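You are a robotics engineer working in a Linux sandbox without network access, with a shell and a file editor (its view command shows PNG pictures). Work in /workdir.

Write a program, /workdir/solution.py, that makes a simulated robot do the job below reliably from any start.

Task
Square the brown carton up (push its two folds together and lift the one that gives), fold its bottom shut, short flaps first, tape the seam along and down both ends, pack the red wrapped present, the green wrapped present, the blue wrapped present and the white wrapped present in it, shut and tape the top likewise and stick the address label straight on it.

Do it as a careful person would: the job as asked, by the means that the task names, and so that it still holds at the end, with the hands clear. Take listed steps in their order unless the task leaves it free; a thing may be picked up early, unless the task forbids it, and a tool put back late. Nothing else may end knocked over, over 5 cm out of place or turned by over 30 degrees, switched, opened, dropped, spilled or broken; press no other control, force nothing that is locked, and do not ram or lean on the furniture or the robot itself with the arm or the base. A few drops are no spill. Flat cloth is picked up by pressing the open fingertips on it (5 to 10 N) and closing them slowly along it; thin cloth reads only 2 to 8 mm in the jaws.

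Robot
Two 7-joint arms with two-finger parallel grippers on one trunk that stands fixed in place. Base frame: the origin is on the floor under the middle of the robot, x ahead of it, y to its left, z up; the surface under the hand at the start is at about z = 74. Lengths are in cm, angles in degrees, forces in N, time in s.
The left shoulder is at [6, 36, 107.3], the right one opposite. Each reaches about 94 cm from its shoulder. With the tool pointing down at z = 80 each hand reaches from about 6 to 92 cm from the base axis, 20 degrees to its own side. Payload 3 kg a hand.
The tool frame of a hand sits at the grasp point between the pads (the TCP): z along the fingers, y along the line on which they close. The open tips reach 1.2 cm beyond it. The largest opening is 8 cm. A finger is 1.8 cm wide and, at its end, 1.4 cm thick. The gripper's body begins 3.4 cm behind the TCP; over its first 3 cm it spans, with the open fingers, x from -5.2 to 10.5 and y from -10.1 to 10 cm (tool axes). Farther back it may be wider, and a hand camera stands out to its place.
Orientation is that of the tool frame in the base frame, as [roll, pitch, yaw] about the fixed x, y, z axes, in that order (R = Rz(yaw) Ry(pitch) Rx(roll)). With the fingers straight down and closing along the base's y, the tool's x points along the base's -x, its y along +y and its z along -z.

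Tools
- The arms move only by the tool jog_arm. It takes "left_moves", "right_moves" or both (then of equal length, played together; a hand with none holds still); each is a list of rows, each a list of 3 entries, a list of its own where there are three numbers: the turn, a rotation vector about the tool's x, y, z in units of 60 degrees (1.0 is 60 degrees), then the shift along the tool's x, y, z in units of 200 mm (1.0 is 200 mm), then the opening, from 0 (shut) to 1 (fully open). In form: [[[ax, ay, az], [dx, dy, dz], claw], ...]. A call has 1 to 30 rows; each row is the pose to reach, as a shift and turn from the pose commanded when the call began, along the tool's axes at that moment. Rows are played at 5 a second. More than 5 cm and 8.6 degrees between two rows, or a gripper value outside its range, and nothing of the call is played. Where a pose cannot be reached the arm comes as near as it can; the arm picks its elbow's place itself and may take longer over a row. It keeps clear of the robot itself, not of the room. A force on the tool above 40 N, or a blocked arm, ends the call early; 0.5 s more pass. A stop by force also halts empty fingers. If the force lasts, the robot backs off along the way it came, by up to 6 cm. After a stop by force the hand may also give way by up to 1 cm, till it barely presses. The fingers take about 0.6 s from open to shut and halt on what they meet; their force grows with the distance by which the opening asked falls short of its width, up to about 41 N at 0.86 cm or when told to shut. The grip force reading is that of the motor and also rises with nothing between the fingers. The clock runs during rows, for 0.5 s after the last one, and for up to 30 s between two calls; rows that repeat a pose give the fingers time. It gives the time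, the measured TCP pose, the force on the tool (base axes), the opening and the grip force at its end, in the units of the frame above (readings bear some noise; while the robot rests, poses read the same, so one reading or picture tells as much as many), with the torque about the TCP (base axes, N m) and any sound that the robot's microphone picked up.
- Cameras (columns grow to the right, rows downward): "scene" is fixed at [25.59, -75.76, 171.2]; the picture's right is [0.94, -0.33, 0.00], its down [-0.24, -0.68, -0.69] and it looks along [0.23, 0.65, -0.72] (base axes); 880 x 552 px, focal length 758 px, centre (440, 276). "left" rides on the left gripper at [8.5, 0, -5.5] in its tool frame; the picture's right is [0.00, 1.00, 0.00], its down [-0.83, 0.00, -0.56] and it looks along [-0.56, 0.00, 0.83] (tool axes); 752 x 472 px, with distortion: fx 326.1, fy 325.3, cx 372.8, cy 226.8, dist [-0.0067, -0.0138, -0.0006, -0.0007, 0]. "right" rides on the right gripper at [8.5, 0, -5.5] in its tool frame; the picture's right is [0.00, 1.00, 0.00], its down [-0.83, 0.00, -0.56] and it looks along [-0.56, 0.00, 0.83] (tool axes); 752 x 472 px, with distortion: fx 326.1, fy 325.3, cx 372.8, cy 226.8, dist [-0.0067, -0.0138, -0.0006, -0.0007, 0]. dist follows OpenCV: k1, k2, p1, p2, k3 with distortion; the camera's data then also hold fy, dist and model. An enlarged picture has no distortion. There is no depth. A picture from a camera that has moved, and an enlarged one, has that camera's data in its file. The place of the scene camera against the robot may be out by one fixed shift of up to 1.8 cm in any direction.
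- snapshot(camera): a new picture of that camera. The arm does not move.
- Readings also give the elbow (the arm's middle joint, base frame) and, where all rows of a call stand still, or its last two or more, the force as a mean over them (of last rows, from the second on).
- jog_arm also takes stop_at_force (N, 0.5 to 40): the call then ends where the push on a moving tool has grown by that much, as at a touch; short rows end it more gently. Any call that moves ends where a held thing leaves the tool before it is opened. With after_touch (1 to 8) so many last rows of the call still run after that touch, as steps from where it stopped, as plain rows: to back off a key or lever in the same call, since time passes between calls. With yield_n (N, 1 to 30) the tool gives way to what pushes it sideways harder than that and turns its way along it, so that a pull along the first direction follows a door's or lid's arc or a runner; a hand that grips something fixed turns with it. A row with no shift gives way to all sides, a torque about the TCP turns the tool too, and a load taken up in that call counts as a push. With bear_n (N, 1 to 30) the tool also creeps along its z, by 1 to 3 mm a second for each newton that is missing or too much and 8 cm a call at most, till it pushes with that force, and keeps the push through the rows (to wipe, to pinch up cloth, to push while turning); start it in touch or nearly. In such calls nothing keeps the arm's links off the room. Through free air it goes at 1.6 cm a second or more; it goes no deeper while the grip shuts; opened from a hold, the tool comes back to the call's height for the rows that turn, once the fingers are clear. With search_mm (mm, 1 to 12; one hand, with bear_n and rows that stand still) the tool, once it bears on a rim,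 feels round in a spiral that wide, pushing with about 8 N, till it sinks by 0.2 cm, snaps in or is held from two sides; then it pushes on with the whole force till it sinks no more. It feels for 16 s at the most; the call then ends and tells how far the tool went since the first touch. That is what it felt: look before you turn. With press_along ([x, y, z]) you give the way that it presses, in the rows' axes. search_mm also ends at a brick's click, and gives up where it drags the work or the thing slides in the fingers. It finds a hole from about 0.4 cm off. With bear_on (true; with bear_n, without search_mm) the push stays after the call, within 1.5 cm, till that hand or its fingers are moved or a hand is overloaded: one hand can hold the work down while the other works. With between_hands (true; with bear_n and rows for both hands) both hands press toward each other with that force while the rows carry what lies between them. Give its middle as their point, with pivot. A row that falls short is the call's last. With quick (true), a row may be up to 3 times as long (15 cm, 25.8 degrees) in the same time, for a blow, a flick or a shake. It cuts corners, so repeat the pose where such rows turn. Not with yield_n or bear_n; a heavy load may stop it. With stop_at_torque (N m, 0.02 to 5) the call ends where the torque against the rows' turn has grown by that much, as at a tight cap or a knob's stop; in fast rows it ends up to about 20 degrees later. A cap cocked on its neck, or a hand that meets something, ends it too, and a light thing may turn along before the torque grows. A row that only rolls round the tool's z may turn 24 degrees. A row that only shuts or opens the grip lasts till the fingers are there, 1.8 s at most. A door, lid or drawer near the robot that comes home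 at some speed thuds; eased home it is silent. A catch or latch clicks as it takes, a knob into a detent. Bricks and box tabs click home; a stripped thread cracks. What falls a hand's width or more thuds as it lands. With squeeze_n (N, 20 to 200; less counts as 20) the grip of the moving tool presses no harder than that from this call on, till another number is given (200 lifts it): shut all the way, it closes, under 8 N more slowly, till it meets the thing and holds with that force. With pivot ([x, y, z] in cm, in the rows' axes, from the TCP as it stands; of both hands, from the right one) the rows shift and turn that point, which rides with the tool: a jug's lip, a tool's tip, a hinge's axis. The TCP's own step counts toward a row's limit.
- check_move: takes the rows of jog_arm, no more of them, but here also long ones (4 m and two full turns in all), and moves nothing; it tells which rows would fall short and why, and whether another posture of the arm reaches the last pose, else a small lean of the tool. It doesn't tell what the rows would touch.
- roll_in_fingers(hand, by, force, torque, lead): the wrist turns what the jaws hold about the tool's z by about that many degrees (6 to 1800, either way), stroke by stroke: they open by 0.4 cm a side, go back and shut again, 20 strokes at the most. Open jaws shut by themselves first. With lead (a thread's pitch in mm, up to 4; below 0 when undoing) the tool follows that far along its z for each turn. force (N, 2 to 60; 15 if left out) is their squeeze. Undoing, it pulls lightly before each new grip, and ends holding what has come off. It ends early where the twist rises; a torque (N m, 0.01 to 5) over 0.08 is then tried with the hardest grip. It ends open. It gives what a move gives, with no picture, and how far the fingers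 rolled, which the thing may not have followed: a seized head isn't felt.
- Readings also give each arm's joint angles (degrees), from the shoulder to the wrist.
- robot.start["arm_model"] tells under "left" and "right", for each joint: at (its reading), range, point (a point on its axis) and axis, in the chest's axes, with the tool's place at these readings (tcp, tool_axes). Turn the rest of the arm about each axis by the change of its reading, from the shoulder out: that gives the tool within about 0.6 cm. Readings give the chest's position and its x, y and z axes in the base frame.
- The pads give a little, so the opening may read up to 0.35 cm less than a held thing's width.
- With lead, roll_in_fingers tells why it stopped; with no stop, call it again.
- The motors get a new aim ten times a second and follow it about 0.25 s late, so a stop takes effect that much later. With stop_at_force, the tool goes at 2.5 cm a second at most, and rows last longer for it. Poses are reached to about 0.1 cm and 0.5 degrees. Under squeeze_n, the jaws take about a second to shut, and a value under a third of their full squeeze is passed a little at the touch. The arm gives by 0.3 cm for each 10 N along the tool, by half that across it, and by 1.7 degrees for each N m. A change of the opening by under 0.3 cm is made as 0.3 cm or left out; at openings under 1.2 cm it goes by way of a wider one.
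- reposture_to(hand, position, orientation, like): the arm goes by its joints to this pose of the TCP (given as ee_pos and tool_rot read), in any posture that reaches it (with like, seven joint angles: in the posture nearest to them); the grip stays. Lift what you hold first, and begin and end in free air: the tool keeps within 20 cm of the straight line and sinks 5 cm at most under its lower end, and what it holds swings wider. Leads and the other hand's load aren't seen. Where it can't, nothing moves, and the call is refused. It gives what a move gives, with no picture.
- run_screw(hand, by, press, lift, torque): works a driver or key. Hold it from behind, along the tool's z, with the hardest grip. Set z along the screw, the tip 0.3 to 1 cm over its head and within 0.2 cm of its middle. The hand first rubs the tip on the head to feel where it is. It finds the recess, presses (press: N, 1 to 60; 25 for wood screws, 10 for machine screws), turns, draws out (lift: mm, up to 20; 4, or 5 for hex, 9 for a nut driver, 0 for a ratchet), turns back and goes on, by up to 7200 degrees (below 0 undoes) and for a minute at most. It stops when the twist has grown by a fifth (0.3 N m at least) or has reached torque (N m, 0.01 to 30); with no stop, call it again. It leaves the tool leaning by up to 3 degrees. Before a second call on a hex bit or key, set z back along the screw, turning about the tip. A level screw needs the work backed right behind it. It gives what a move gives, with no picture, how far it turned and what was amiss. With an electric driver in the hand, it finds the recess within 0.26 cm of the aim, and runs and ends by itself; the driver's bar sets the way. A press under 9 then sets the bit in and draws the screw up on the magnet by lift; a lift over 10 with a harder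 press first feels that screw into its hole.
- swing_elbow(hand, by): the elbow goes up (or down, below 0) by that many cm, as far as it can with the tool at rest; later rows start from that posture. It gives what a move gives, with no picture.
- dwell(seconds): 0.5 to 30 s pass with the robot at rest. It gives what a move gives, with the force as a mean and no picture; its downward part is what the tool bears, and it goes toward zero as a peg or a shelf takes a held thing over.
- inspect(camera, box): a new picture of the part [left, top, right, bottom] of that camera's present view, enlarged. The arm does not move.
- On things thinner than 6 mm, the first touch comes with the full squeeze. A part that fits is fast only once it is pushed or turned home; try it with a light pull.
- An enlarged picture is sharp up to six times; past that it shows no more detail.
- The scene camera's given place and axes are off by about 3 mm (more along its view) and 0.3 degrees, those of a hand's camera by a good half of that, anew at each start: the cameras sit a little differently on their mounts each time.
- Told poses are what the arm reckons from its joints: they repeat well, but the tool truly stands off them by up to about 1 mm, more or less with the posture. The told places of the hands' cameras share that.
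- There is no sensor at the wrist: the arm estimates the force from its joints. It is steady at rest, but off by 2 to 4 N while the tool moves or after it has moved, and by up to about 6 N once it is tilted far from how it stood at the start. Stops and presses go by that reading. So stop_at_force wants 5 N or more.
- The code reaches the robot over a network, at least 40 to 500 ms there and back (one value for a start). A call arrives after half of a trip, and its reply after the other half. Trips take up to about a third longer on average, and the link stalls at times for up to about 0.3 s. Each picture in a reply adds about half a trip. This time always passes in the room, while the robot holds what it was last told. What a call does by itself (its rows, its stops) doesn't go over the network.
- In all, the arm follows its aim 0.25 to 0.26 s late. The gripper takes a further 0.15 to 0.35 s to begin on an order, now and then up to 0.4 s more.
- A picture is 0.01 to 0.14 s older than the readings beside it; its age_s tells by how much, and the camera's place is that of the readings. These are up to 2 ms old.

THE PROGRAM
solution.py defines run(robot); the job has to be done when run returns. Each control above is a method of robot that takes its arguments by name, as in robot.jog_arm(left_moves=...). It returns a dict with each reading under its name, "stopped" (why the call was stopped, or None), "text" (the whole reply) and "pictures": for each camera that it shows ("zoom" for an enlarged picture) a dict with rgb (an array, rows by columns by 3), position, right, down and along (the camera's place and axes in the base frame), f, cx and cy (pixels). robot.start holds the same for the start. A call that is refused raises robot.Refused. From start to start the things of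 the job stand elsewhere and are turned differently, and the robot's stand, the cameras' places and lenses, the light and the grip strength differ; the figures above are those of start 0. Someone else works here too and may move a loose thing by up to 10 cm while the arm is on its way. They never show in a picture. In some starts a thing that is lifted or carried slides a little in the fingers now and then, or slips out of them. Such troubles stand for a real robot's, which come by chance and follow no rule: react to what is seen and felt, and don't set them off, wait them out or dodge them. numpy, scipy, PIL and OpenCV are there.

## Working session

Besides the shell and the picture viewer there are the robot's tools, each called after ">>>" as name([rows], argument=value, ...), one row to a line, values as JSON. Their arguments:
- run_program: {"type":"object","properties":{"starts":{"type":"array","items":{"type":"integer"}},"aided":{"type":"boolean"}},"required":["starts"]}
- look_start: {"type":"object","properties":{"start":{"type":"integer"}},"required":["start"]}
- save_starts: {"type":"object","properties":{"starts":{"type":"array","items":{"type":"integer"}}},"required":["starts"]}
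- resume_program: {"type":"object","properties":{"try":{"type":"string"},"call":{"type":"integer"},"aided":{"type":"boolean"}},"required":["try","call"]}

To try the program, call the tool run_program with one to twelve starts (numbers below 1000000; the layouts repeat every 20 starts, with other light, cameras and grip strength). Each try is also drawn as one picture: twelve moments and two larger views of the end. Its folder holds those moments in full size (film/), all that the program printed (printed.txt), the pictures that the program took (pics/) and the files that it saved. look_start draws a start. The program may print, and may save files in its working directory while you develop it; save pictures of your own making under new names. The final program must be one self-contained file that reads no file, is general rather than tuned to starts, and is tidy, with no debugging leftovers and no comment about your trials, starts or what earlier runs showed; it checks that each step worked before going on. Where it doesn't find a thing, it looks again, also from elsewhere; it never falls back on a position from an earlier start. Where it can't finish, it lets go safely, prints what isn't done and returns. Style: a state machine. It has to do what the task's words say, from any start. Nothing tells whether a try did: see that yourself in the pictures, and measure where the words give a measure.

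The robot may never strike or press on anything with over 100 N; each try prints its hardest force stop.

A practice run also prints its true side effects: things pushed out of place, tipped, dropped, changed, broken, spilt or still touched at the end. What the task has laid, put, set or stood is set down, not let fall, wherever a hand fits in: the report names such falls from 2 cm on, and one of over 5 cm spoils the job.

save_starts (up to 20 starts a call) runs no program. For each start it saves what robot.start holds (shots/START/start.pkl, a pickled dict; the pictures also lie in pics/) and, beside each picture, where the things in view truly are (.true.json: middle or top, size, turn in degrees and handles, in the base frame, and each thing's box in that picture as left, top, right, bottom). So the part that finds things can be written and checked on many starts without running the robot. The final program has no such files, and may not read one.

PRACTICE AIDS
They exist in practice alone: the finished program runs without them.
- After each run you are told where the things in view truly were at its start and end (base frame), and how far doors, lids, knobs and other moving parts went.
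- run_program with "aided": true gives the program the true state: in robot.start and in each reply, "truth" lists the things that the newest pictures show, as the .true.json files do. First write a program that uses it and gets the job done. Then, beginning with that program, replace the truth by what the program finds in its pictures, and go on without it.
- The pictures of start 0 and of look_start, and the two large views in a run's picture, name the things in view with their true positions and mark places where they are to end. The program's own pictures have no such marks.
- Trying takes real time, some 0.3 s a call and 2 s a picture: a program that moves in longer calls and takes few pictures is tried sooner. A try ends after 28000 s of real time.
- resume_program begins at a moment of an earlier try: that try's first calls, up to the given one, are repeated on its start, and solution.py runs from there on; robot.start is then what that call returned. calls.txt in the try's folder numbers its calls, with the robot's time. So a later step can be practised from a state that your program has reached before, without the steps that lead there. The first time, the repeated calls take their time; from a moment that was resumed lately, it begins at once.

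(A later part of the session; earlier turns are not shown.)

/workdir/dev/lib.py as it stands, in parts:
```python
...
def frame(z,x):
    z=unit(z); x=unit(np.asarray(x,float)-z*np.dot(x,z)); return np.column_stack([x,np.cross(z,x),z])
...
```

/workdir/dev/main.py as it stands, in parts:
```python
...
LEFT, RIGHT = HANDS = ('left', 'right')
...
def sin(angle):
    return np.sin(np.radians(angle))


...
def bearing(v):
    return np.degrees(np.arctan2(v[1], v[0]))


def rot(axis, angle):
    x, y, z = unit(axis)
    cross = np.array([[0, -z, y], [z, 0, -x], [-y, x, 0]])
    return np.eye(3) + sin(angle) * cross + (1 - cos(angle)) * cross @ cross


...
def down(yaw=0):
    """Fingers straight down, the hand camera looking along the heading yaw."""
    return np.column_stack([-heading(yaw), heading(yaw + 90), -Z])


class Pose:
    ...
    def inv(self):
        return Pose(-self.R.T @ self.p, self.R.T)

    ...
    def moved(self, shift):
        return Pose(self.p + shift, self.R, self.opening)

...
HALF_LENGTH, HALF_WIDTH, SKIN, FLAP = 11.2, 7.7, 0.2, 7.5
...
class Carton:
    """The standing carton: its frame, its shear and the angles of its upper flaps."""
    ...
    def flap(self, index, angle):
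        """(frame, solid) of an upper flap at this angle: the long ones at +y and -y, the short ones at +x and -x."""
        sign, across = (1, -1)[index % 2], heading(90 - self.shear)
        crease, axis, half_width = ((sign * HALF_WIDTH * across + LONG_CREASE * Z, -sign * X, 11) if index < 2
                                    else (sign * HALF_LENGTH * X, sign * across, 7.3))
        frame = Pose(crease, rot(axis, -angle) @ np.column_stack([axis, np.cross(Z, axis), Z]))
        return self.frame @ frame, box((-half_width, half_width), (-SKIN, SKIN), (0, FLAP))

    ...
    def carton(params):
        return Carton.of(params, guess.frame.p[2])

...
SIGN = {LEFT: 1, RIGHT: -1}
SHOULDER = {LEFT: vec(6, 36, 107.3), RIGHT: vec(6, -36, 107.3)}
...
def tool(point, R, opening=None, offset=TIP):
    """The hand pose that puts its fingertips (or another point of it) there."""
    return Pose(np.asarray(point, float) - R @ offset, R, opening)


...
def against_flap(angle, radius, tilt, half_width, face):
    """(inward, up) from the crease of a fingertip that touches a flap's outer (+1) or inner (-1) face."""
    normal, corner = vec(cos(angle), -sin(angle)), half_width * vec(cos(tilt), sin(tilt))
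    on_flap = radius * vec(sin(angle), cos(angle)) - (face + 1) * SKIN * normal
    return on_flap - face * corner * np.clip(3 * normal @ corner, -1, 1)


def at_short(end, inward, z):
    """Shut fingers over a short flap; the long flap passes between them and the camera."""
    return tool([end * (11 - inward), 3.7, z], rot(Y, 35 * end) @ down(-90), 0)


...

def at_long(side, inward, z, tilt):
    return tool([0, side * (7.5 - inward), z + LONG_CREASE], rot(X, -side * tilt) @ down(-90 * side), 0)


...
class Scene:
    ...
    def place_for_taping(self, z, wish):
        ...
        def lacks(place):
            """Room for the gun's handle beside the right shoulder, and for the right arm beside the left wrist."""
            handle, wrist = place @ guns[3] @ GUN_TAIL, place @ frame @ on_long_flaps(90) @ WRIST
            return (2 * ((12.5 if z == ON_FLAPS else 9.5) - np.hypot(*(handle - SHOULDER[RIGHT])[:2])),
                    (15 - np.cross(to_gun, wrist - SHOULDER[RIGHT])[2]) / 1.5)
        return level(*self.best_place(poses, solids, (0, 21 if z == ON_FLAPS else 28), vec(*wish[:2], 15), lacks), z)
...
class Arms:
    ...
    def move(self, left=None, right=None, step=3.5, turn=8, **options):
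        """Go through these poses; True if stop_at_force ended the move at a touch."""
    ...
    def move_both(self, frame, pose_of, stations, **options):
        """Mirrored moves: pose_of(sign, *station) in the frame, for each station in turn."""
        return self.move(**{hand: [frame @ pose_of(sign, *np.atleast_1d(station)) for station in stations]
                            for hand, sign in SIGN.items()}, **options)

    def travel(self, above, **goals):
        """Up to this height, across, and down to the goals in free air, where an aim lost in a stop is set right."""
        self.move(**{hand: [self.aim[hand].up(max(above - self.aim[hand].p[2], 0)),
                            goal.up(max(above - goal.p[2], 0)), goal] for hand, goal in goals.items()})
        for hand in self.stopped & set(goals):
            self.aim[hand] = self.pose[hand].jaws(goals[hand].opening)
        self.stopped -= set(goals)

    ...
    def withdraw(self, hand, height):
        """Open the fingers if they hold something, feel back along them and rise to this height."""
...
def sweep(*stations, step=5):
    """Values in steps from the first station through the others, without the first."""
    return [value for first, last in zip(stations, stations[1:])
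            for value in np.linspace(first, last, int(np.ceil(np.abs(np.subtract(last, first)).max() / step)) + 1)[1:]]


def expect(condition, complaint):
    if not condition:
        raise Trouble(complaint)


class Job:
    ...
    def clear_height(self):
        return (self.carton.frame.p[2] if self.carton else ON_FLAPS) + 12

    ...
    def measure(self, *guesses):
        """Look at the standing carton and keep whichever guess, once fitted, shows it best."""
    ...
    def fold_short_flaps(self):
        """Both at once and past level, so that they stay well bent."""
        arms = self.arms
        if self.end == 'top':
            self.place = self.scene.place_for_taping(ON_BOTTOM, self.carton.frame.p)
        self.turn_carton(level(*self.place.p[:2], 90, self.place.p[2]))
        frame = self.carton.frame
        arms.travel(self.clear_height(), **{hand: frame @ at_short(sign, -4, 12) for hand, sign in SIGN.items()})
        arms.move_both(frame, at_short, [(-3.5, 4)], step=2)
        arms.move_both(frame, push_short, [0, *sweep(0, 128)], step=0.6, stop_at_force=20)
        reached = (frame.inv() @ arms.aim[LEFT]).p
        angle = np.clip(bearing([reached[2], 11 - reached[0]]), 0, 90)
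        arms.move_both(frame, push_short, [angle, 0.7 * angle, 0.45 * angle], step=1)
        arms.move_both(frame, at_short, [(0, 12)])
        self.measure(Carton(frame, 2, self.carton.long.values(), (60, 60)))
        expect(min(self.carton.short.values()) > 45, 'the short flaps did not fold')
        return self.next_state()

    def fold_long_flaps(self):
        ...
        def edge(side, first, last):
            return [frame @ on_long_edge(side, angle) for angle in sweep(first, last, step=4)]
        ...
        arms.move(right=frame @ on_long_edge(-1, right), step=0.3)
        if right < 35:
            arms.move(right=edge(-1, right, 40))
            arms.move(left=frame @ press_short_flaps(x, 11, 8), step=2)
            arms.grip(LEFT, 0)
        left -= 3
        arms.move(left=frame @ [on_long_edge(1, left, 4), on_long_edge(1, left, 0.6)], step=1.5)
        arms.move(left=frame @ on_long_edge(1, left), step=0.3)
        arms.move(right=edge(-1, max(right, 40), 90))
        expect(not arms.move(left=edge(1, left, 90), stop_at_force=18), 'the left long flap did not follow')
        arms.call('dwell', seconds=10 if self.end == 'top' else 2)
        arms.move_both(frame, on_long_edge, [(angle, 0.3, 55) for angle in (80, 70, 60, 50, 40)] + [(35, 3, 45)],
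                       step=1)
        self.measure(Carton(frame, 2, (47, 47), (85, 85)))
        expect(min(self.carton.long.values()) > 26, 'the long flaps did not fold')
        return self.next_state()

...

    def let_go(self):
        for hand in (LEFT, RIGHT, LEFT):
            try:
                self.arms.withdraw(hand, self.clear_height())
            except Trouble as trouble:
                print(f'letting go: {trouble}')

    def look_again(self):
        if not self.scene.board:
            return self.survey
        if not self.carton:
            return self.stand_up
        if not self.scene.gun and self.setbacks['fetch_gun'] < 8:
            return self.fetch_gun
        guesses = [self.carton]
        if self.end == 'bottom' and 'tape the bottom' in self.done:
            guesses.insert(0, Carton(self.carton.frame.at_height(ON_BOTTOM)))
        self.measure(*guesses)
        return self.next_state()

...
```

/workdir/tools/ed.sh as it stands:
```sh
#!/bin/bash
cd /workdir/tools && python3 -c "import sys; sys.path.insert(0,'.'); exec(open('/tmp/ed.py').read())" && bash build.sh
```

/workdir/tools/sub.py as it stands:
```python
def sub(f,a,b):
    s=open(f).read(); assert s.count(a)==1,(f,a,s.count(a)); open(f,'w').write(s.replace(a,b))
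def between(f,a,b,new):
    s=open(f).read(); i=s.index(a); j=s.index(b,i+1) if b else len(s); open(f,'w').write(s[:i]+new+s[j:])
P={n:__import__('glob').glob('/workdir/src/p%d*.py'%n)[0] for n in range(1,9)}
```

```bash
cd /workdir; cat > /tmp/ed.py <<'EOF'
from sub import *
sub(P[6],"(15 - np.cross(to_gun, wrist - SHOULDER[RIGHT])[2]) / 1.5)","20 - np.cross(to_gun, wrist - SHOULDER[RIGHT])[2])")
between(P[5],"def at_short(","def at_long(",'''def at_short(end, y, inward, z):
    """Shut fingers over a short flap."""
    return tool([end * (11 - inward), y, z], rot(Y, 35 * end) @ down(-90), 0)


def push_short(end, y, angle):
    return at_short(end, y, *against_flap(angle, np.interp(angle, (90, 128), (4.5, 4)), 35, 1.4, 1))


''')
between(P[8],"        frame = self.carton.frame\n        arms.travel(self.clear_height(), **{hand: frame @ at_short","        self.measure(Carton(frame, 2, self.carton.long.values(), (60, 60)))",'''        frame = self.carton.frame
        y = np.clip(4.1 - FLAP * sin(self.carton.long[1]), 3.7, 5.7)  # the long flap passes between fingers and camera
        arms.travel(self.clear_height(), **{hand: frame @ at_short(sign, y, -4, 12) for hand, sign in SIGN.items()})
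        arms.move_both(frame, at_short, [(y, -3.5, 4)], step=2)
        arms.move_both(frame, push_short, [(y, angle) for angle in (0, *sweep(0, 128))], step=0.6, stop_at_force=20)
        reached = (frame.inv() @ arms.aim[LEFT]).p
        angle = np.clip(bearing([reached[2], 11 - reached[0]]), 0, 90)
        arms.move_both(frame, push_short, [(y, share * angle) for share in (1, 0.7, 0.45)], step=1)
        arms.move_both(frame, at_short, [(y, 0, 12)])
''')
sub(P[8],'''        arms.move(right=edge(-1, max(right, 40), 90))
        expect(not arms.move(left=edge(1, left, 90), stop_at_force=18), 'the left long flap did not follow')
''','''        arms.move(right=edge(-1, max(right, 40), 66))
        expect(not arms.move(left=edge(1, left, 66), stop_at_force=18), 'the left long flap did not follow')
        arms.move_both(frame, on_long_edge, sweep(66, 90, step=4))
''')
between(P[8],"    def let_go(self):","    def look_again(",'''    def let_go(self):
        """Each hand rises and leaves the other one's side; the left one may have to wait for the right one."""
        arms = self.arms
        for hand in (LEFT, RIGHT, LEFT):
            try:
                arms.withdraw(hand, self.clear_height())
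                if SIGN[hand] * arms.aim[hand].p[1] < -10:
                    arms.move(**{hand: arms.aim[hand].moved(-arms.aim[hand].p[1] * Y)}, step=2.5)
            except Trouble as trouble:
                print(f'letting go: {trouble}')

''')
EOF
tools/ed.sh; cd dev; python3 mock.py | tail -1; python3 ../tools/plan.py 2>&1 | cut -d'|' -f1,2,3 | cut -c1-250
```

```text
{'tape the bottom', 'square the carton', 'pack the white present', 'tape the top', 'pack the blue present', 'stick the label on', 'fold the bottom', 'fold the top', 'pack the red present', 'pack the green present'} 283 692.7
0 e34 | [56,-1,11] c2.4 leaf r31-74 tail30.0 az69 | [57,5,0] c2.4 leaf r35-73 tail42.6
1 e29 | [51,-13,21] c0.7 leaf r30-73 tail12.5 az37 | [44,-9,28] c0.8 leaf r29-71 tail9.6
2 e35 | [60,-1,0] c2.6 board r33-73 tail38.0 az82 | [58,-2,0] c2.4 leaf r33-72 tail36.6
3 e44 | [61,0,0] c2.4 blue r34-74 tail39.3 az84 | [59,1,0] c7.7 board r35-74 tail39.6
4 e34 | [61,-8,1] c2.3 leaf r32-74 tail32.1 az75 | [49,-15,25] c5.2 leaf r33-74 tail9.5
5 e34 | [51,-10,21] c2.2 leaf r30-74 tail15.2 az42 | [49,-6,22] c2.0 leaf r31-73 tail17.2
6 e29 | [53,-15,16] c1.6 leaf r30-73 tail14.8 az45 | [51,-20,17] c2.4 leaf r31-73 tail9.4
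7 e39 | [62,-10,0] c2.4 feed r32-74 tail31.3 az74 | [59,-1,0] c2.7 board r34-74 tail38.1
8 e30 | [53,-17,16] c1.8 leaf r30-73 tail12.7 az42 | [52,-22,13] c2.1 leaf r31-73 tail9.5
9 e39 | [54,-17,17] c2.4 groll r32-75 tail13.6 az41 | [54,-21,12] c3.2 leaf r33-75 tail12.5
10 e39 | [54,-14,18] c2.4 groll r31-75 tail15.3 az44 | [61,-7,0] c2.5 board r33-74 tail33.0
11 e29 | [51,-13,21] c2.4 groll r30-74 tail13.1 az38 | [47,-11,28] c2.5 leaf r32-73 tail9.7
12 e34 | [52,-14,21] c2.4 leaf r31-74 tail12.4 az37 | [55,2,2] c2.5 leaf r32-71 tail38.2
13 e29 | [53,1,15] c2.3 leaf r31-73 tail28.7 az66 | [54,7,4] c2.4 board r35-72 tail41.7
14 e34 | [57,1,6] c2.3 lab r32-73 tail35.7 az78 | [53,7,8] c2.6 leaf r34-73 tail38.6
15 e29 | [55,-7,16] c1.5 groll r31-75 tail21.7 az55 | [48,-11,28] c2.7 leaf r33-74 tail10.8
16 e30 | [52,-14,21] c2.4 groll r31-74 tail12.9 az37 | [51,-18,22] c3.7 leaf r33-74 tail9.6
17 e24 | [51,-13,21] c1.4 leaf r30-73 tail12.3 az37 | [48,-14,21] c1.9 leaf r29-71 tail9.7
18 e29 | [53,-7,21] c0.9 leaf r31-75 tail18.7 az47 | [52,3,0] c2.1 leaf r30-68 tail39.4
19 e29 | [50,-13,21] c0.8 leaf r29-73 tail12.4 az37 | [50,4,0] c1.9 board r30-66 tail40.6
```

>>> run_program(starts=[192,193,194,195,196,197,198,199,201,206,208,209], aided=true)

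```text
start 192: the program ran to its end; ended at 825 s after 405 calls; force stops 1, the hardest at 40 N; side effects: parcel label is still touched; picture: runs/067_start192/film.png
truly, at the start (base frame, cm): brown carton middle [59.6, -0.8, 74.2], turned -111.0 degrees; wrapped present middle [58.5, 28.6, 76.5], turned -162.0 degrees; brown carton inside top [55.4, 0.8, 81.8], turned -111.0 degrees; wrapped present middle [48.9, 26.0, 76.7], turned -169.0 degrees; wrapped present middle [56.3, 36.7, 76.2], turned -167.0 degrees; wrapped present middle [46.7, 34.1, 76.4], turned -160.0 degrees; address label middle [70.4, 19.5, 81.5], turned -90.0 degrees; brown carton back wall middle [54.3, -14.8, 75.1], turned to 178.0 degrees (shut 90.0, open 0.0); brown carton back top flap middle [62.6, -17.9, 75.1], turned to 0.0 degrees (shut 90.0, open 0.0); brown carton right wall middle [53.0, -18.1, 74.4], turned to 2.0 degrees (shut 90.0, open 0.0); brown carton back bottom flap middle [46.0, -11.6, 75.1], turned to 0.0 degrees (shut 90.0, open 0.0); brown carton left wall middle [60.8, 2.5, 74.8], turned to 2.0 degrees (shut 90.0, open 0.0); brown carton right top flap middle [61.0, -21.1, 74.4], turned to -0.0 degrees (shut 90.0, open 0.0); brown carton right bottom flap middle [45.1, -15.1, 74.4], turned to -0.0 degrees (shut 90.0, open 0.0); brown carton front top flap middle [67.9, -3.9, 74.2], turned to 0.0 degrees (shut 90.0, open 0.0); brown carton front bottom flap middle [51.3, 2.4, 74.2], turned to 0.0 degrees (shut 90.0, open 0.0)
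truly, at the end (base frame, cm): brown carton middle [53.5, 9.2, 79.2], turned 5.0 degrees; address label middle [63.4, 16.7, 92.9], turned -82.0 degrees; label feeder middle [73.0, 19.5, 77.7], turned -90.0 degrees; brown carton right top flap middle [61.9, 2.1, 83.9], turned to 90.0 degrees (shut 90.0, open 0.0); brown carton front top flap middle [53.9, 5.4, 84.3], turned to 90.3 degrees (shut 90.0, open 0.0); brown carton right wall middle [65.7, 2.6, 79.2], turned to 87.4 degrees (shut 90.0, open 0.0); brown carton back top flap middle [55.2, -2.2, 84.3], turned to 90.2 degrees (shut 90.0, open 0.0); present board middle [52.6, 31.4, 74.4], turned -165.0 degrees; brown carton left top flap middle [47.2, 1.1, 83.9], turned to 90.0 degrees (shut 90.0, open 0.0); brown carton back wall middle [55.6, -6.0, 79.2], turned to 92.6 degrees (shut 90.0, open 0.0); brown carton left wall middle [43.4, 0.6, 79.2], turned to 87.4 degrees (shut 90.0, open 0.0); red tape gun middle [54.7, -46.9, 76.9], turned 14.0 degrees; carton leaflet middle [88.7, -15.3, 87.3], turned -101.0 degrees
truly, parts that move: brown carton back wall turns from 90 (shut) to 0 (open) degrees: 178 at the start, 45 to 178 on the way, 92.6 at the end; brown carton back top flap turns from 90 (shut) to 0 (open) degrees: 0 at the start, -125.5 to 90.3 on the way, 90.2 at the end; brown carton right wall turns from 90 (shut) to 0 (open) degrees: 2 at the start, 2 to 135 on the way, 87.4 at the end; brown carton back bottom flap turns from 90 (shut) to 0 (open) degrees: 0 at the start, -17.8 to 90.3 on the way, 90 at the end; brown carton left wall turns from 90 (shut) to 0 (open) degrees: 2 at the start, 2 to 135 on the way, 87.4 at the end; brown carton right top flap turns from 90 (shut) to 0 (open)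 degrees: -0 at the start, -0 to 119 on the way, 90 at the end; brown carton right bottom flap turns from 90 (shut) to 0 (open) degrees: -0 at the start, -0 to 121.8 on the way, 89.7 at the end; brown carton front top flap turns from 90 (shut) to 0 (open) degrees: 0 at the start, -126 to 90.3 on the way, 90.3 at the end
square: stopped in row 13 (left hand): the force on the tool passed its limit at 40 N (the readings are from after the stop)
square: the carton did not open
stick_label: the label is not on the carton
take_label: the label was not found
take_label: the label was not found
take_label: the label was not found
take_label: the label was not found
Not done: stick the label on

start 193: the program ran to its end; ended at 727 s after 356 calls; force stops 0; side effects: none; picture: runs/067_start193/film.png
truly, at the start (base frame, cm): brown carton middle [47.8, 4.8, 74.2], turned -63.0 degrees; wrapped present middle [45.5, 41.4, 76.5], turned -40.0 degrees; brown carton inside top [43.8, 2.8, 81.8], turned -63.0 degrees; wrapped present middle [52.8, 34.6, 76.7], turned -47.0 degrees; wrapped present middle [39.8, 35.3, 76.2], turned -45.0 degrees; wrapped present middle [47.1, 28.4, 76.4], turned -38.0 degrees; address label middle [67.4, 27.0, 81.5], turned -106.0 degrees; brown carton back top flap middle [62.5, -4.6, 75.1], turned to 0.0 degrees (shut 90.0, open 0.0); brown carton right top flap middle [63.7, -7.9, 74.4], turned to -0.0 degrees (shut 90.0, open 0.0); brown carton back wall middle [54.5, -8.6, 75.1], turned to 178.0 degrees (shut 90.0, open 0.0); brown carton front top flap middle [55.7, 8.8, 74.2], turned to 0.0 degrees (shut 90.0, open 0.0); brown carton right wall middle [56.1, -11.7, 74.4], turned to 2.0 degrees (shut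 90.0, open 0.0); brown carton left top flap middle [53.8, 11.8, 74.8], turned to 0.0 degrees (shut 90.0, open 0.0); carton leaflet middle [87.0, -8.5, 87.3], turned -86.0 degrees; present board middle [46.3, 34.9, 74.4], turned -43.0 degrees; brown carton left wall middle [46.2, 7.9, 74.8], turned to 2.0 degrees (shut 90.0, open 0.0)
truly, at the end (base frame, cm): brown carton middle [52.3, 14.7, 79.2], turned 4.0 degrees; address label middle [52.5, 10.9, 84.5], turned -84.0 degrees; brown carton left top flap middle [45.8, 6.7, 83.9], turned to 90.0 degrees (shut 90.0, open 0.0); brown carton back top flap middle [53.8, 3.3, 84.3], turned to 90.2 degrees (shut 90.0, open 0.0); brown carton front top flap middle [52.5, 10.9, 84.3], turned to 90.3 degrees (shut 90.0, open 0.0); brown carton left wall middle [42.0, 6.2, 79.2], turned to 87.4 degrees (shut 90.0, open 0.0); brown carton right top flap middle [60.5, 7.5, 83.9], turned to 90.0 degrees (shut 90.0, open 0.0); brown carton back wall middle [54.1, -0.5, 79.2], turned to 92.6 degrees (shut 90.0, open 0.0); present board middle [46.3, 34.9, 74.4], turned -43.0 degrees; brown carton back bottom flap middle [53.8, 3.3, 74.2], turned to 90.0 degrees (shut 90.0, open 0.0); brown carton right wall middle [64.3, 7.9, 79.2], turned to 87.4 degrees (shut 90.0, open 0.0)
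truly, parts that move: brown carton back top flap turns from 90 (shut) to 0 (open) degrees: 0 at the start, -124.6 to 90.3 on the way, 90.2 at the end; brown carton right top flap turns from 90 (shut) to 0 (open) degrees: -0 at the start, -0 to 119.3 on the way, 90 at the end; brown carton back wall turns from 90 (shut) to 0 (open) degrees: 178 at the start, 45.2 to 178 on the way, 92.6 at the end; brown carton front top flap turns from 90 (shut) to 0 (open) degrees: 0 at the start, -126.4 to 90.3 on the way, 90.3 at the end; brown carton right wall turns from 90 (shut) to 0 (open) degrees: 2 at the start, 2 to 134.8 on the way, 87.4 at the end; brown carton left top flap turns from 90 (shut) to 0 (open) degrees: 0 at the start, -0.3 to 118.3 on the way, 90 at the end; brown carton left wall turns from 90 (shut) to 0 (open) degrees: 2 at the start, 2 to 134.8 on the way, 87.4 at the end; brown carton back bottom flap turns from 90 (shut) to 0 (open) degrees: 0 at the start, -19.4 to 90.3 on the way, 90 at the end
All done.

start 194: the program ran to its end; ended at 935 s after 465 calls; force stops 0; side effects: parcel label is still touched; picture: runs/067_start194/film.png
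truly, at the start (base frame, cm): brown carton middle [54.5, -5.8, 74.2], turned -65.0 degrees; wrapped present middle [42.8, 34.8, 76.5], turned 37.0 degrees; brown carton inside top [50.5, -7.7, 81.8], turned -65.0 degrees; wrapped present middle [51.1, 40.4, 76.7], turned 30.0 degrees; wrapped present middle [47.5, 27.8, 76.2], turned 32.0 degrees; wrapped present middle [55.8, 33.4, 76.4], turned 39.0 degrees; address label middle [72.1, 29.7, 81.5], turned -89.0 degrees; present board middle [49.3, 34.1, 74.4], turned 34.0 degrees; brown carton left bottom flap middle [45.3, -6.3, 74.8], turned to 0.0 degrees (shut 90.0, open 0.0); brown carton front bottom flap middle [46.5, -9.6, 74.2], turned to 0.0 degrees (shut 90.0, open 0.0); brown carton left wall middle [53.0, -2.7, 74.8], turned to 2.0 degrees (shut 90.0, open 0.0); brown carton left top flap middle [60.7, 1.0, 74.8], turned to 0.0 degrees (shut 90.0, open 0.0); brown carton back bottom flap middle [52.9, -23.2, 75.1], turned to 0.0 degrees (shut 90.0, open 0.0); brown carton front top flap middle [62.5, -2.0, 74.2], turned to 0.0 degrees (shut 90.0, open 0.0); brown carton back wall middle [60.9, -19.4, 75.1], turned to 178.0 degrees (shut 90.0, open 0.0); label feeder middle [74.7, 29.7, 77.7], turned -89.0 degrees
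truly, at the end (base frame, cm): brown carton middle [53.3, 14.1, 79.2], turned 6.0 degrees; address label middle [65.1, 26.8, 92.8], turned -133.0 degrees; label feeder middle [74.7, 29.7, 77.7], turned -89.0 degrees; brown carton right top flap middle [61.8, 7.1, 83.9], turned to 90.0 degrees (shut 90.0, open 0.0); brown carton front top flap middle [53.7, 10.3, 84.3], turned to 90.3 degrees (shut 90.0, open 0.0); brown carton right wall middle [65.5, 7.6, 79.2], turned to 87.4 degrees (shut 90.0, open 0.0); present board middle [49.3, 34.1, 74.4], turned 34.0 degrees; brown carton back top flap middle [55.1, 2.7, 84.3], turned to 90.2 degrees (shut 90.0, open 0.0); brown carton front bottom flap middle [53.7, 10.3, 74.2], turned to 90.0 degrees (shut 90.0, open 0.0); brown carton left top flap middle [47.1, 5.9, 83.9], turned to 90.0 degrees (shut 90.0, open 0.0); brown carton back wall middle [55.5, -1.1, 79.2], turned to 92.6 degrees (shut 90.0, open 0.0); brown carton left wall middle [43.3, 5.3, 79.2], turned to 87.4 degrees (shut 90.0, open 0.0); carton leaflet middle [87.6, -2.1, 87.3], turned -84.0 degrees; red tape gun middle [59.9, -40.7, 76.9], turned -9.0 degrees
truly, parts that move: brown carton left bottom flap turns from 90 (shut) to 0 (open) degrees: 0 at the start, 0 to 118.8 on the way, 89.7 at the end; brown carton front bottom flap turns from 90 (shut) to 0 (open) degrees: 0 at the start, -3.3 to 90.3 on the way, 90 at the end; brown carton left wall turns from 90 (shut) to 0 (open) degrees: 2 at the start, 2 to 134.6 on the way, 87.4 at the end; brown carton left top flap turns from 90 (shut) to 0 (open) degrees: 0 at the start, -0.6 to 117.6 on the way, 90 at the end; brown carton back bottom flap turns from 90 (shut) to 0 (open) degrees: 0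 at the start, -18.4 to 90.3 on the way, 90 at the end; brown carton front top flap turns from 90 (shut) to 0 (open) degrees: 0 at the start, -126 to 90.3 on the way, 90.3 at the end; brown carton back wall turns from 90 (shut) to 0 (open) degrees: 178 at the start, 45.4 to 178 on the way, 92.6 at the end; brown carton right bottom flap turns from 90 (shut) to 0 (open) degrees: -0 at the start, -0 to 120 on the way, 89.7 at the end
tape: stopped in row 23 (right hand): the held thing left the tool
pack: stopped in row 11 (left hand): the held thing left the tool
pack: the white present lay too close to the carton
pack: stopped in row 4 (left hand): the held thing left the tool
stick_label: the label is not on the carton
take_label: the label was not found
take_label: the label was not found
take_label: the label was not found
take_label: the label was not found
Not done: stick the label on

start 195: the program ran to its end; ended at 1456 s after 666 calls; force stops 0; side effects: none; picture: runs/067_start195/film.png
truly, at the start (base frame, cm): brown carton middle [51.2, -1.4, 74.2], turned -86.0 degrees; wrapped present middle [43.1, 30.4, 76.5], turned -36.0 degrees; brown carton inside top [46.7, -1.7, 81.8], turned -86.0 degrees; wrapped present middle [50.8, 24.1, 76.7], turned -43.0 degrees; wrapped present middle [37.8, 23.9, 76.2], turned -41.0 degrees; wrapped present middle [45.5, 17.6, 76.4], turned -34.0 degrees; address label middle [66.8, 27.5, 81.5], turned -85.0 degrees; brown carton back top flap middle [61.0, -15.8, 75.1], turned to 0.0 degrees (shut 90.0, open 0.0); brown carton right top flap middle [60.9, -19.3, 74.4], turned to -0.0 degrees (shut 90.0, open 0.0); carton leaflet middle [84.7, -5.1, 87.3], turned -74.0 degrees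; brown carton back wall middle [52.2, -16.4, 75.1], turned to 178.0 degrees (shut 90.0, open 0.0); brown carton right wall middle [52.4, -19.9, 74.4], turned to 2.0 degrees (shut 90.0, open 0.0); brown carton front top flap middle [60.0, -0.8, 74.2], turned to 0.0 degrees (shut 90.0, open 0.0); present board middle [44.3, 24.0, 74.4], turned -39.0 degrees; red tape gun middle [50.7, -34.9, 76.9], turned 5.0 degrees; brown carton left top flap middle [59.4, 2.7, 74.8], turned to 0.0 degrees (shut 90.0, open 0.0)
truly, at the end (base frame, cm): brown carton middle [42.7, -2.3, 79.2], turned 16.0 degrees; address label middle [66.8, 27.5, 81.5], turned -85.0 degrees; brown carton front top flap middle [43.7, -6.0, 84.3], turned to 90.3 degrees (shut 90.0, open 0.0); brown carton right top flap middle [52.2, -7.7, 83.9], turned to 90.0 degrees (shut 90.0, open 0.0); brown carton back top flap middle [46.4, -13.2, 84.3], turned to 90.3 degrees (shut 90.0, open 0.0); brown carton left top flap middle [37.9, -11.4, 83.9], turned to 90.0 degrees (shut 90.0, open 0.0); brown carton right wall middle [55.8, -6.6, 79.2], turned to 87.5 degrees (shut 90.0, open 0.0); red tape gun middle [50.9, -35.4, 76.9], turned 3.0 degrees; brown carton back wall middle [47.5, -16.9, 79.2], turned to 92.5 degrees (shut 90.0, open 0.0); brown carton back bottom flap middle [46.4, -13.2, 74.2], turned to 90.0 degrees (shut 90.0, open 0.0); brown carton left wall middle [34.3, -12.6, 79.2], turned to 87.5 degrees (shut 90.0, open 0.0); present board middle [44.3, 24.0, 74.4], turned -39.0 degrees; carton leaflet middle [84.7, -5.1, 87.3], turned -74.0 degrees; label feeder middle [69.4, 27.7, 77.7], turned -85.0 degrees
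truly, parts that move: brown carton back top flap turns from 90 (shut) to 0 (open) degrees: 0 at the start, -123.7 to 90.3 on the way, 90.3 at the end; brown carton right top flap turns from 90 (shut) to 0 (open) degrees: -0 at the start, -0 to 120.9 on the way, 90 at the end; brown carton back wall turns from 90 (shut) to 0 (open) degrees: 178 at the start, 45.8 to 178 on the way, 92.5 at the end; brown carton right wall turns from 90 (shut) to 0 (open) degrees: 2 at the start, 2 to 134.2 on the way, 87.5 at the end; brown carton front top flap turns from 90 (shut) to 0 (open) degrees: 0 at the start, -125.3 to 90.3 on the way, 90.3 at the end; brown carton left top flap turns from 90 (shut) to 0 (open) degrees: 0 at the start, -0.1 to 118 on the way, 90 at the end; brown carton left wall turns from 90 (shut) to 0 (open) degrees: 2 at the start, 2 to 134.2 on the way, 87.5 at the end; brown carton right bottom flap turns from 90 (shut) to 0 (open) degrees: -0 at the start, -0 to 116.4 on the way, 89.7 at the end
fold_long_flaps: left hand out of reach, approached as far as the arm can
fold_long_flaps: left hand out of reach, approached as far as the arm can
tape: the tape did not stick to the wall
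tape: right hand out of reach, approached as far as the arm can
tape: right hand out of reach, approached as far as the arm can
tape: right hand out of reach, approached as far as the arm can
tape: right hand out of reach, approached as far as the arm can
tape: right hand out of reach, approached as far as the arm can
tape: right hand out of reach, approached as far as the arm can
tape: right hand out of reach, approached as far as the arm can
tape: right hand out of reach, approached as far as the arm can
Not done: tape the top, stick the label on

start 196: the program ran to its end; ended at 900 s after 375 calls; force stops 0; side effects: none; picture: runs/067_start196/film.png
truly, at the start (base frame, cm): brown carton middle [54.8, -0.2, 74.2], turned -108.0 degrees; wrapped present middle [52.1, 27.2, 76.5], turned -132.0 degrees; brown carton inside top [50.6, 1.1, 81.8], turned -108.0 degrees; wrapped present middle [45.0, 20.2, 76.7], turned -139.0 degrees; wrapped present middle [46.2, 33.2, 76.2], turned -137.0 degrees; wrapped present middle [39.1, 26.1, 76.4], turned -130.0 degrees; address label middle [65.6, 25.5, 81.5], turned -95.0 degrees; brown carton left wall middle [55.9, 3.1, 74.8], turned to 2.0 degrees (shut 90.0, open 0.0); brown carton left top flap middle [64.0, 0.6, 74.8], turned to 0.0 degrees (shut 90.0, open 0.0); brown carton front top flap middle [63.3, -2.9, 74.2], turned to 0.0 degrees (shut 90.0, open 0.0); brown carton back wall middle [50.3, -14.5, 75.1], turned to 178.0 degrees (shut 90.0, open 0.0); brown carton left bottom flap middle [47.8, 5.7, 74.8], turned to 0.0 degrees (shut 90.0, open 0.0); brown carton back top flap middle [58.8, -17.2, 75.1], turned to 0.0 degrees (shut 90.0, open 0.0); brown carton front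 bottom flap middle [46.4, 2.5, 74.2], turned to 0.0 degrees (shut 90.0, open 0.0); brown carton right wall middle [49.2, -17.9, 74.4], turned to 2.0 degrees (shut 90.0, open 0.0); brown carton back bottom flap middle [41.8, -11.8, 75.1], turned to 0.0 degrees (shut 90.0, open 0.0)
truly, at the end (base frame, cm): brown carton middle [47.9, -11.5, 79.2], turned 20.0 degrees; address label middle [49.2, -15.2, 84.5], turned -68.0 degrees; brown carton front top flap middle [49.2, -15.1, 84.3], turned to 90.2 degrees (shut 90.0, open 0.0); brown carton left top flap middle [43.9, -21.0, 83.9], turned to 89.9 degrees (shut 90.0, open 0.0); brown carton right top flap middle [57.8, -16.2, 83.9], turned to 89.9 degrees (shut 90.0, open 0.0); brown carton back top flap middle [52.5, -22.1, 84.3], turned to 90.2 degrees (shut 90.0, open 0.0); brown carton left wall middle [40.3, -22.5, 79.2], turned to 87.4 degrees (shut 90.0, open 0.0); present board middle [45.6, 26.7, 74.4], turned -136.0 degrees; brown carton right wall middle [61.3, -14.8, 79.2], turned to 87.4 degrees (shut 90.0, open 0.0); brown carton back wall middle [53.8, -25.7, 79.2], turned to 92.6 degrees (shut 90.0, open 0.0)
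truly, parts that move: brown carton left wall turns from 90 (shut) to 0 (open) degrees: 2 at the start, 2 to 134.9 on the way, 87.4 at the end; brown carton left top flap turns from 90 (shut) to 0 (open) degrees: 0 at the start, 0 to 119.2 on the way, 89.9 at the end; brown carton front top flap turns from 90 (shut) to 0 (open) degrees: 0 at the start, -126.2 to 90.3 on the way, 90.2 at the end; brown carton back wall turns from 90 (shut) to 0 (open) degrees: 178 at the start, 45.1 to 178 on the way, 92.6 at the end; brown carton left bottom flap turns from 90 (shut) to 0 (open) degrees: 0 at the start, 0 to 118.9 on the way, 89.7 at the end; brown carton back top flap turns from 90 (shut) to 0 (open) degrees: 0 at the start, -125.9 to 90.3 on the way, 90.2 at the end; brown carton front bottom flap turns from 90 (shut) to 0 (open) degrees: 0 at the start, -5 to 90.3 on the way, 90 at the end; brown carton right wall turns from 90 (shut) to 0 (open) degrees: 2 at the start, 2 to 134.9 on the way, 87.4 at the end
pack: stopped in row 10 (left hand): the arm was blocked (forearm on something outside)
pack: stopped in row 11 (left hand): the arm was blocked (forearm on something outside)
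pack: stopped in row 12 (left hand): the arm was blocked (forearm on something outside)
All done.

start 197: the program ran to its end; ended at 960 s after 452 calls; force stops 1, the hardest at 40 N; side effects: parcel label is still touched; picture: runs/067_start197/film.png
truly, at the start (base frame, cm): brown carton middle [45.2, -5.4, 74.2], turned -79.0 degrees; wrapped present middle [30.7, 26.0, 76.5], turned 63.0 degrees; brown carton inside top [40.8, -6.2, 81.8], turned -79.0 degrees; wrapped present middle [35.6, 34.7, 76.7], turned 56.0 degrees; wrapped present middle [38.0, 21.9, 76.2], turned 58.0 degrees; wrapped present middle [42.9, 30.6, 76.4], turned 65.0 degrees; address label middle [59.6, 28.8, 81.5], turned -80.0 degrees; present board middle [36.8, 28.3, 74.4], turned 60.0 degrees; label feeder middle [62.1, 29.2, 77.7], turned -80.0 degrees; brown carton left wall middle [44.5, -1.9, 74.8], turned to 2.0 degrees (shut 90.0, open 0.0); brown carton left bottom flap middle [36.2, -3.5, 74.8], turned to 0.0 degrees (shut 90.0, open 0.0); brown carton front bottom flap middle [36.5, -7.1, 74.2], turned to 0.0 degrees (shut 90.0, open 0.0); brown carton left top flap middle [52.9, -0.3, 74.8], turned to 0.0 degrees (shut 90.0, open 0.0); brown carton front top flap middle [53.9, -3.7, 74.2], turned to 0.0 degrees (shut 90.0, open 0.0); brown carton back wall middle [48.1, -20.1, 75.1], turned to 178.0 degrees (shut 90.0, open 0.0); brown carton back bottom flap middle [39.3, -21.8, 75.1], turned to 0.0 degrees (shut 90.0, open 0.0)
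truly, at the end (base frame, cm): brown carton middle [45.1, -8.1, 79.2], turned 21.0 degrees; address label middle [53.1, 25.1, 92.9], turned -51.0 degrees; label feeder middle [62.1, 29.2, 77.7], turned -80.0 degrees; present board middle [36.8, 28.3, 74.4], turned 60.0 degrees; red tape gun middle [43.0, -40.4, 76.9], turned 12.0 degrees; brown carton back top flap middle [49.7, -18.7, 84.3], turned to 90.2 degrees (shut 90.0, open 0.0); brown carton left top flap middle [41.2, -17.7, 83.9], turned to 90.0 degrees (shut 90.0, open 0.0); brown carton back wall middle [51.1, -22.3, 79.2], turned to 92.2 degrees (shut 90.0, open 0.0); brown carton left wall middle [37.6, -19.2, 79.2], turned to 87.8 degrees (shut 90.0, open 0.0); carton leaflet middle [78.7, -2.2, 87.3], turned -73.0 degrees; brown carton front top flap middle [46.5, -11.7, 84.3], turned to 90.3 degrees (shut 90.0, open 0.0); brown carton right top flap middle [55.0, -12.7, 83.9], turned to 90.0 degrees (shut 90.0, open 0.0); brown carton right wall middle [58.5, -11.2, 79.2], turned to 87.8 degrees (shut 90.0, open 0.0)
truly, parts that move: brown carton left wall turns from 90 (shut) to 0 (open) degrees: 2 at the start, 2 to 135 on the way, 87.8 at the end; brown carton left bottom flap turns from 90 (shut) to 0 (open) degrees: 0 at the start, 0 to 121.4 on the way, 89.7 at the end; brown carton front bottom flap turns from 90 (shut) to 0 (open) degrees: 0 at the start, -3.5 to 90.3 on the way, 90 at the end; brown carton left top flap turns from 90 (shut) to 0 (open) degrees: 0 at the start, -0.8 to 119.9 on the way, 90 at the end; brown carton front top flap turns from 90 (shut) to 0 (open) degrees: 0 at the start, -126.4 to 90.3 on the way, 90.3 at the end; brown carton back wall turns from 90 (shut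) to 0 (open) degrees: 178 at the start, 45 to 178 on the way, 92.2 at the end; brown carton back bottom flap turns from 90 (shut) to 0 (open) degrees: 0 at the start, -15.5 to 90.3 on the way, 90 at the end; brown carton right wall turns from 90 (shut) to 0 (open) degrees: 2 at the start, 2 to 135 on the way, 87.8 at the end
check_taped: the tape does not reach far down both ends
pack: stopped in row 1 (left hand): the held thing left the tool
fold_long_flaps: left hand out of reach, approached as far as the arm can
take_label: stopped in row 7 (left hand): the force on the tool passed its limit at 40 N (the readings are from after the stop)
take_label: the label was not found
take_label: the label was not found
take_label: the label was not found
Not done: stick the label on

start 198: the program ran to its end; ended at 833 s after 338 calls; force stops 0; side effects: none; picture: runs/067_start198/film.png
truly, at the start (base frame, cm): brown carton middle [51.5, -1.0, 74.2], turned -90.0 degrees; wrapped present middle [41.5, 24.4, 76.5], turned 91.0 degrees; brown carton inside top [47.0, -1.0, 81.8], turned -90.0 degrees; wrapped present middle [41.9, 34.4, 76.7], turned 84.0 degrees; wrapped present middle [49.9, 24.2, 76.2], turned 86.0 degrees; wrapped present middle [50.3, 34.2, 76.4], turned 93.0 degrees; address label middle [65.4, 24.5, 81.5], turned -90.0 degrees; brown carton left top flap middle [60.0, 2.5, 74.8], turned to 0.0 degrees (shut 90.0, open 0.0); brown carton front top flap middle [60.4, -1.0, 74.2], turned to 0.0 degrees (shut 90.0, open 0.0); brown carton left wall middle [51.5, 2.5, 74.8], turned to 2.0 degrees (shut 90.0, open 0.0); brown carton back top flap middle [60.4, -16.0, 75.1], turned to 0.0 degrees (shut 90.0, open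 0.0); brown carton back wall middle [51.5, -16.0, 75.1], turned to 178.0 degrees (shut 90.0, open 0.0); present board middle [45.9, 29.3, 74.4], turned 88.0 degrees; brown carton left bottom flap middle [43.0, 2.5, 74.8], turned to 0.0 degrees (shut 90.0, open 0.0); brown carton front bottom flap middle [42.6, -1.0, 74.2], turned to 0.0 degrees (shut 90.0, open 0.0); brown carton right top flap middle [60.0, -19.5, 74.4], turned to -0.0 degrees (shut 90.0, open 0.0)
truly, at the end (base frame, cm): brown carton middle [50.3, 10.4, 79.2], turned 3.0 degrees; address label middle [49.8, 6.4, 84.5], turned -87.0 degrees; brown carton left top flap middle [43.6, 2.6, 83.9], turned to 90.0 degrees (shut 90.0, open 0.0); brown carton back top flap middle [51.5, -1.0, 84.3], turned to 90.1 degrees (shut 90.0, open 0.0); brown carton front top flap middle [50.5, 6.6, 84.3], turned to 90.3 degrees (shut 90.0, open 0.0); brown carton right top flap middle [58.3, 3.0, 83.9], turned to 90.0 degrees (shut 90.0, open 0.0); brown carton left wall middle [39.8, 2.2, 79.2], turned to 87.4 degrees (shut 90.0, open 0.0); brown carton back wall middle [51.7, -4.9, 79.2], turned to 92.6 degrees (shut 90.0, open 0.0); present board middle [45.9, 29.3, 74.4], turned 88.0 degrees; brown carton right wall middle [62.1, 3.4, 79.2], turned to 87.4 degrees (shut 90.0, open 0.0)
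truly, parts that move: brown carton left top flap turns from 90 (shut) to 0 (open) degrees: 0 at the start, -0.5 to 117.6 on the way, 90 at the end; brown carton front top flap turns from 90 (shut) to 0 (open) degrees: 0 at the start, -127 to 90.3 on the way, 90.3 at the end; brown carton left wall turns from 90 (shut) to 0 (open) degrees: 2 at the start, 2 to 135 on the way, 87.4 at the end; brown carton back top flap turns from 90 (shut) to 0 (open) degrees: 0 at the start, -124.9 to 90.3 on the way, 90.1 at the end; brown carton back wall turns from 90 (shut) to 0 (open) degrees: 178 at the start, 45 to 178 on the way, 92.6 at the end; brown carton left bottom flap turns from 90 (shut) to 0 (open) degrees: 0 at the start, 0 to 122.5 on the way, 89.7 at the end; brown carton front bottom flap turns from 90 (shut) to 0 (open) degrees: 0 at the start, -2.7 to 90.3 on the way, 90 at the end; brown carton right top flap turns from 90 (shut) to 0 (open) degrees: -0 at the start, -0 to 119.4 on the way, 90 at the end
All done.

start 199: the program ran to its end; ended at 798 s after 351 calls; force stops 0; side effects: none; picture: runs/067_start199/film.png
truly, at the start (base frame, cm): brown carton middle [54.8, -0.8, 74.2], turned -91.0 degrees; wrapped present middle [42.2, 24.0, 76.5], turned 131.0 degrees; brown carton inside top [50.3, -0.7, 81.8], turned -91.0 degrees; wrapped present middle [36.0, 31.9, 76.7], turned 124.0 degrees; wrapped present middle [48.8, 29.2, 76.2], turned 126.0 degrees; wrapped present middle [42.7, 37.1, 76.4], turned 133.0 degrees; address label middle [67.4, 21.2, 81.5], turned -101.0 degrees; brown carton back wall middle [54.4, -15.8, 75.1], turned to 178.0 degrees (shut 90.0, open 0.0); brown carton back top flap middle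 [63.3, -16.0, 75.1], turned to 0.0 degrees (shut 90.0, open 0.0); brown carton right wall middle [54.3, -19.3, 74.4], turned to 2.0 degrees (shut 90.0, open 0.0); present board middle [42.4, 30.5, 74.4], turned 128.0 degrees; brown carton right top flap middle [62.8, -19.5, 74.4], turned to -0.0 degrees (shut 90.0, open 0.0); brown carton back bottom flap middle [45.5, -15.6, 75.1], turned to 0.0 degrees (shut 90.0, open 0.0); brown carton front top flap middle [63.6, -1.0, 74.2], turned to 0.0 degrees (shut 90.0, open 0.0); brown carton right bottom flap middle [45.9, -19.1, 74.4], turned to -0.0 degrees (shut 90.0, open 0.0); carton leaflet middle [83.6, -9.9, 87.3], turned -99.0 degrees
truly, at the end (base frame, cm): brown carton middle [50.0, 11.4, 79.2], turned 1.0 degrees; address label middle [50.0, 7.7, 84.5], turned -89.0 degrees; brown carton left top flap middle [43.1, 3.7, 83.9], turned to 90.0 degrees (shut 90.0, open 0.0); brown carton back top flap middle [50.8, -0.2, 84.3], turned to 90.2 degrees (shut 90.0, open 0.0); brown carton front top flap middle [50.1, 7.5, 84.3], turned to 90.3 degrees (shut 90.0, open 0.0); brown carton right top flap middle [57.8, 3.6, 83.9], turned to 90.0 degrees (shut 90.0, open 0.0); brown carton left wall middle [39.3, 3.5, 79.2], turned to 87.4 degrees (shut 90.0, open 0.0); brown carton back wall middle [50.9, -4.0, 79.2], turned to 92.6 degrees (shut 90.0, open 0.0); present board middle [42.4, 30.5, 74.4], turned 128.0 degrees; brown carton right wall middle [61.6, 3.8, 79.2], turned to 87.4 degrees (shut 90.0, open 0.0)
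truly, parts that move: brown carton back wall turns from 90 (shut) to 0 (open) degrees: 178 at the start, 45.5 to 178 on the way, 92.6 at the end; brown carton back top flap turns from 90 (shut) to 0 (open) degrees: 0 at the start, -125.3 to 90.3 on the way, 90.2 at the end; brown carton right wall turns from 90 (shut) to 0 (open) degrees: 2 at the start, 2 to 134.5 on the way, 87.4 at the end; brown carton right top flap turns from 90 (shut) to 0 (open) degrees: -0 at the start, -0 to 120.3 on the way, 90 at the end; brown carton back bottom flap turns from 90 (shut) to 0 (open) degrees: 0 at the start, -16.9 to 90.3 on the way, 90 at the end; brown carton front top flap turns from 90 (shut) to 0 (open) degrees: 0 at the start, -126 to 90.3 on the way, 90.3 at the end; brown carton right bottom flap turns from 90 (shut) to 0 (open) degrees: -0 at the start, -0 to 116.3 on the way, 89.7 at the end; brown carton left wall turns from 90 (shut) to 0 (open) degrees: 2 at the start, 2 to 134.5 on the way, 87.4 at the end
All done.

start 201: the program ran to its end; ended at 766 s after 324 calls; force stops 0; side effects: none; picture: runs/067_start201/film.png
truly, at the start (base frame, cm): brown carton middle [53.0, -2.3, 74.2], turned -99.0 degrees; wrapped present middle [45.2, 17.6, 76.5], turned 143.0 degrees; brown carton inside top [48.6, -1.6, 81.8], turned -99.0 degrees; wrapped present middle [37.6, 24.0, 76.7], turned 136.0 degrees; wrapped present middle [50.6, 24.0, 76.2], turned 138.0 degrees; wrapped present middle [43.0, 30.4, 76.4], turned 145.0 degrees; address label middle [64.3, 25.5, 81.5], turned -106.0 degrees; present board middle [44.1, 24.0, 74.4], turned 140.0 degrees; label feeder middle [66.8, 24.8, 77.7], turned -106.0 degrees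; brown carton back wall middle [50.6, -17.1, 75.1], turned to 178.0 degrees (shut 90.0, open 0.0); brown carton back top flap middle [59.4, -18.5, 75.1], turned to 0.0 degrees (shut 90.0, open 0.0); brown carton right wall middle [50.0, -20.6, 74.4], turned to 2.0 degrees (shut 90.0, open 0.0); brown carton back bottom flap middle [41.9, -15.7, 75.1], turned to 0.0 degrees (shut 90.0, open 0.0); brown carton right top flap middle [58.4, -22.0, 74.4], turned to -0.0 degrees (shut 90.0, open 0.0); brown carton left wall middle [53.6, 1.1, 74.8], turned to 2.0 degrees (shut 90.0, open 0.0); brown carton front top flap middle [61.8, -3.8, 74.2], turned to 0.0 degrees (shut 90.0, open 0.0)
truly, at the end (base frame, cm): brown carton middle [39.9, -2.5, 79.2], turned 30.0 degrees; wrapped present middle [46.2, -12.3, 76.1], turned 122.0 degrees; wrapped present middle [45.9, -11.5, 79.2], turned 122.0 degrees; wrapped present middle [42.5, -5.3, 79.7], turned 120.0 degrees; address label middle [64.3, 25.5, 81.5], turned -106.0 degrees; brown carton front top flap middle [40.6, -3.7, 87.9], turned to 21.3 degrees (shut 90.0, open 0.0); brown carton back top flap middle [47.2, -13.7, 87.5], turned to 32.7 degrees (shut 90.0, open 0.0); brown carton left top flap middle [37.6, -12.6, 84.1], turned to 88.0 degrees (shut 90.0, open 0.0); brown carton right top flap middle [50.5, -5.4, 84.0], turned to 88.3 degrees (shut 90.0, open 0.0); brown carton back wall middle [48.2, -15.5, 79.3], turned to 92.6 degrees (shut 90.0, open 0.0); brown carton left wall middle [34.4, -14.7, 79.2], turned to 87.4 degrees (shut 90.0, open 0.0); brown carton right wall middle [53.8, -3.4, 79.2], turned to 87.4 degrees (shut 90.0, open 0.0); brown carton left bottom flap middle [37.6, -12.6, 74.6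], turned to 89.7 degrees (shut 90.0, open 0.0); brown carton back bottom flap middle [46.3, -12.2, 74.2], turned to 89.9 degrees (shut 90.0, open 0.0); brown carton right bottom flap middle [50.5, -5.4, 74.6], turned to 89.7 degrees (shut 90.0, open 0.0); present board middle [44.1, 24.2, 74.4], turned 140.0 degrees
truly, parts that move: brown carton back wall turns from 90 (shut) to 0 (open) degrees: 178 at the start, 45 to 178 on the way, 92.6 at the end; brown carton back top flap turns from 90 (shut) to 0 (open) degrees: 0 at the start, -125.6 to 85.7 on the way, 32.7 at the end; brown carton right wall turns from 90 (shut) to 0 (open) degrees: 2 at the start, 2 to 135 on the way, 87.4 at the end; brown carton back bottom flap turns from 90 (shut) to 0 (open) degrees: 0 at the start, -22.2 to 90.3 on the way, 89.9 at the end; brown carton right top flap turns from 90 (shut) to 0 (open) degrees: -0 at the start, -0 to 119.8 on the way, 88.3 at the end; brown carton left wall turns from 90 (shut) to 0 (open) degrees: 2 at the start, 2 to 135 on the way, 87.4 at the end; brown carton front top flap turns from 90 (shut) to 0 (open) degrees: 0 at the start, -126.1 to 78.4 on the way, 21.3 at the end; brown carton front bottom flap turns from 90 (shut) to 0 (open) degrees: 0 at the start, -2.3 to 90.3 on the way, 89.9 at the end
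fold_long_flaps: left hand out of reach, approached as far as the arm can
fold_long_flaps: left hand out of reach, approached as far as the arm can
look_again: stopped in row 9 (left hand): the arm was blocked (forearm on something outside)
fold_long_flaps: left hand out of reach, approached as far as the arm can
look_again: stopped in row 7 (left hand): the arm was blocked (forearm on something outside)
look_again: stopped in row 3 (left hand): the arm was blocked
look_again: stopped in row 4 (left hand): the arm was blocked (forearm on something outside)
Not done: fold the top, tape the top, stick the label on

start 206: the program ran to its end; ended at 813 s after 347 calls; force stops 0; side effects: none; picture: runs/067_start206/film.png
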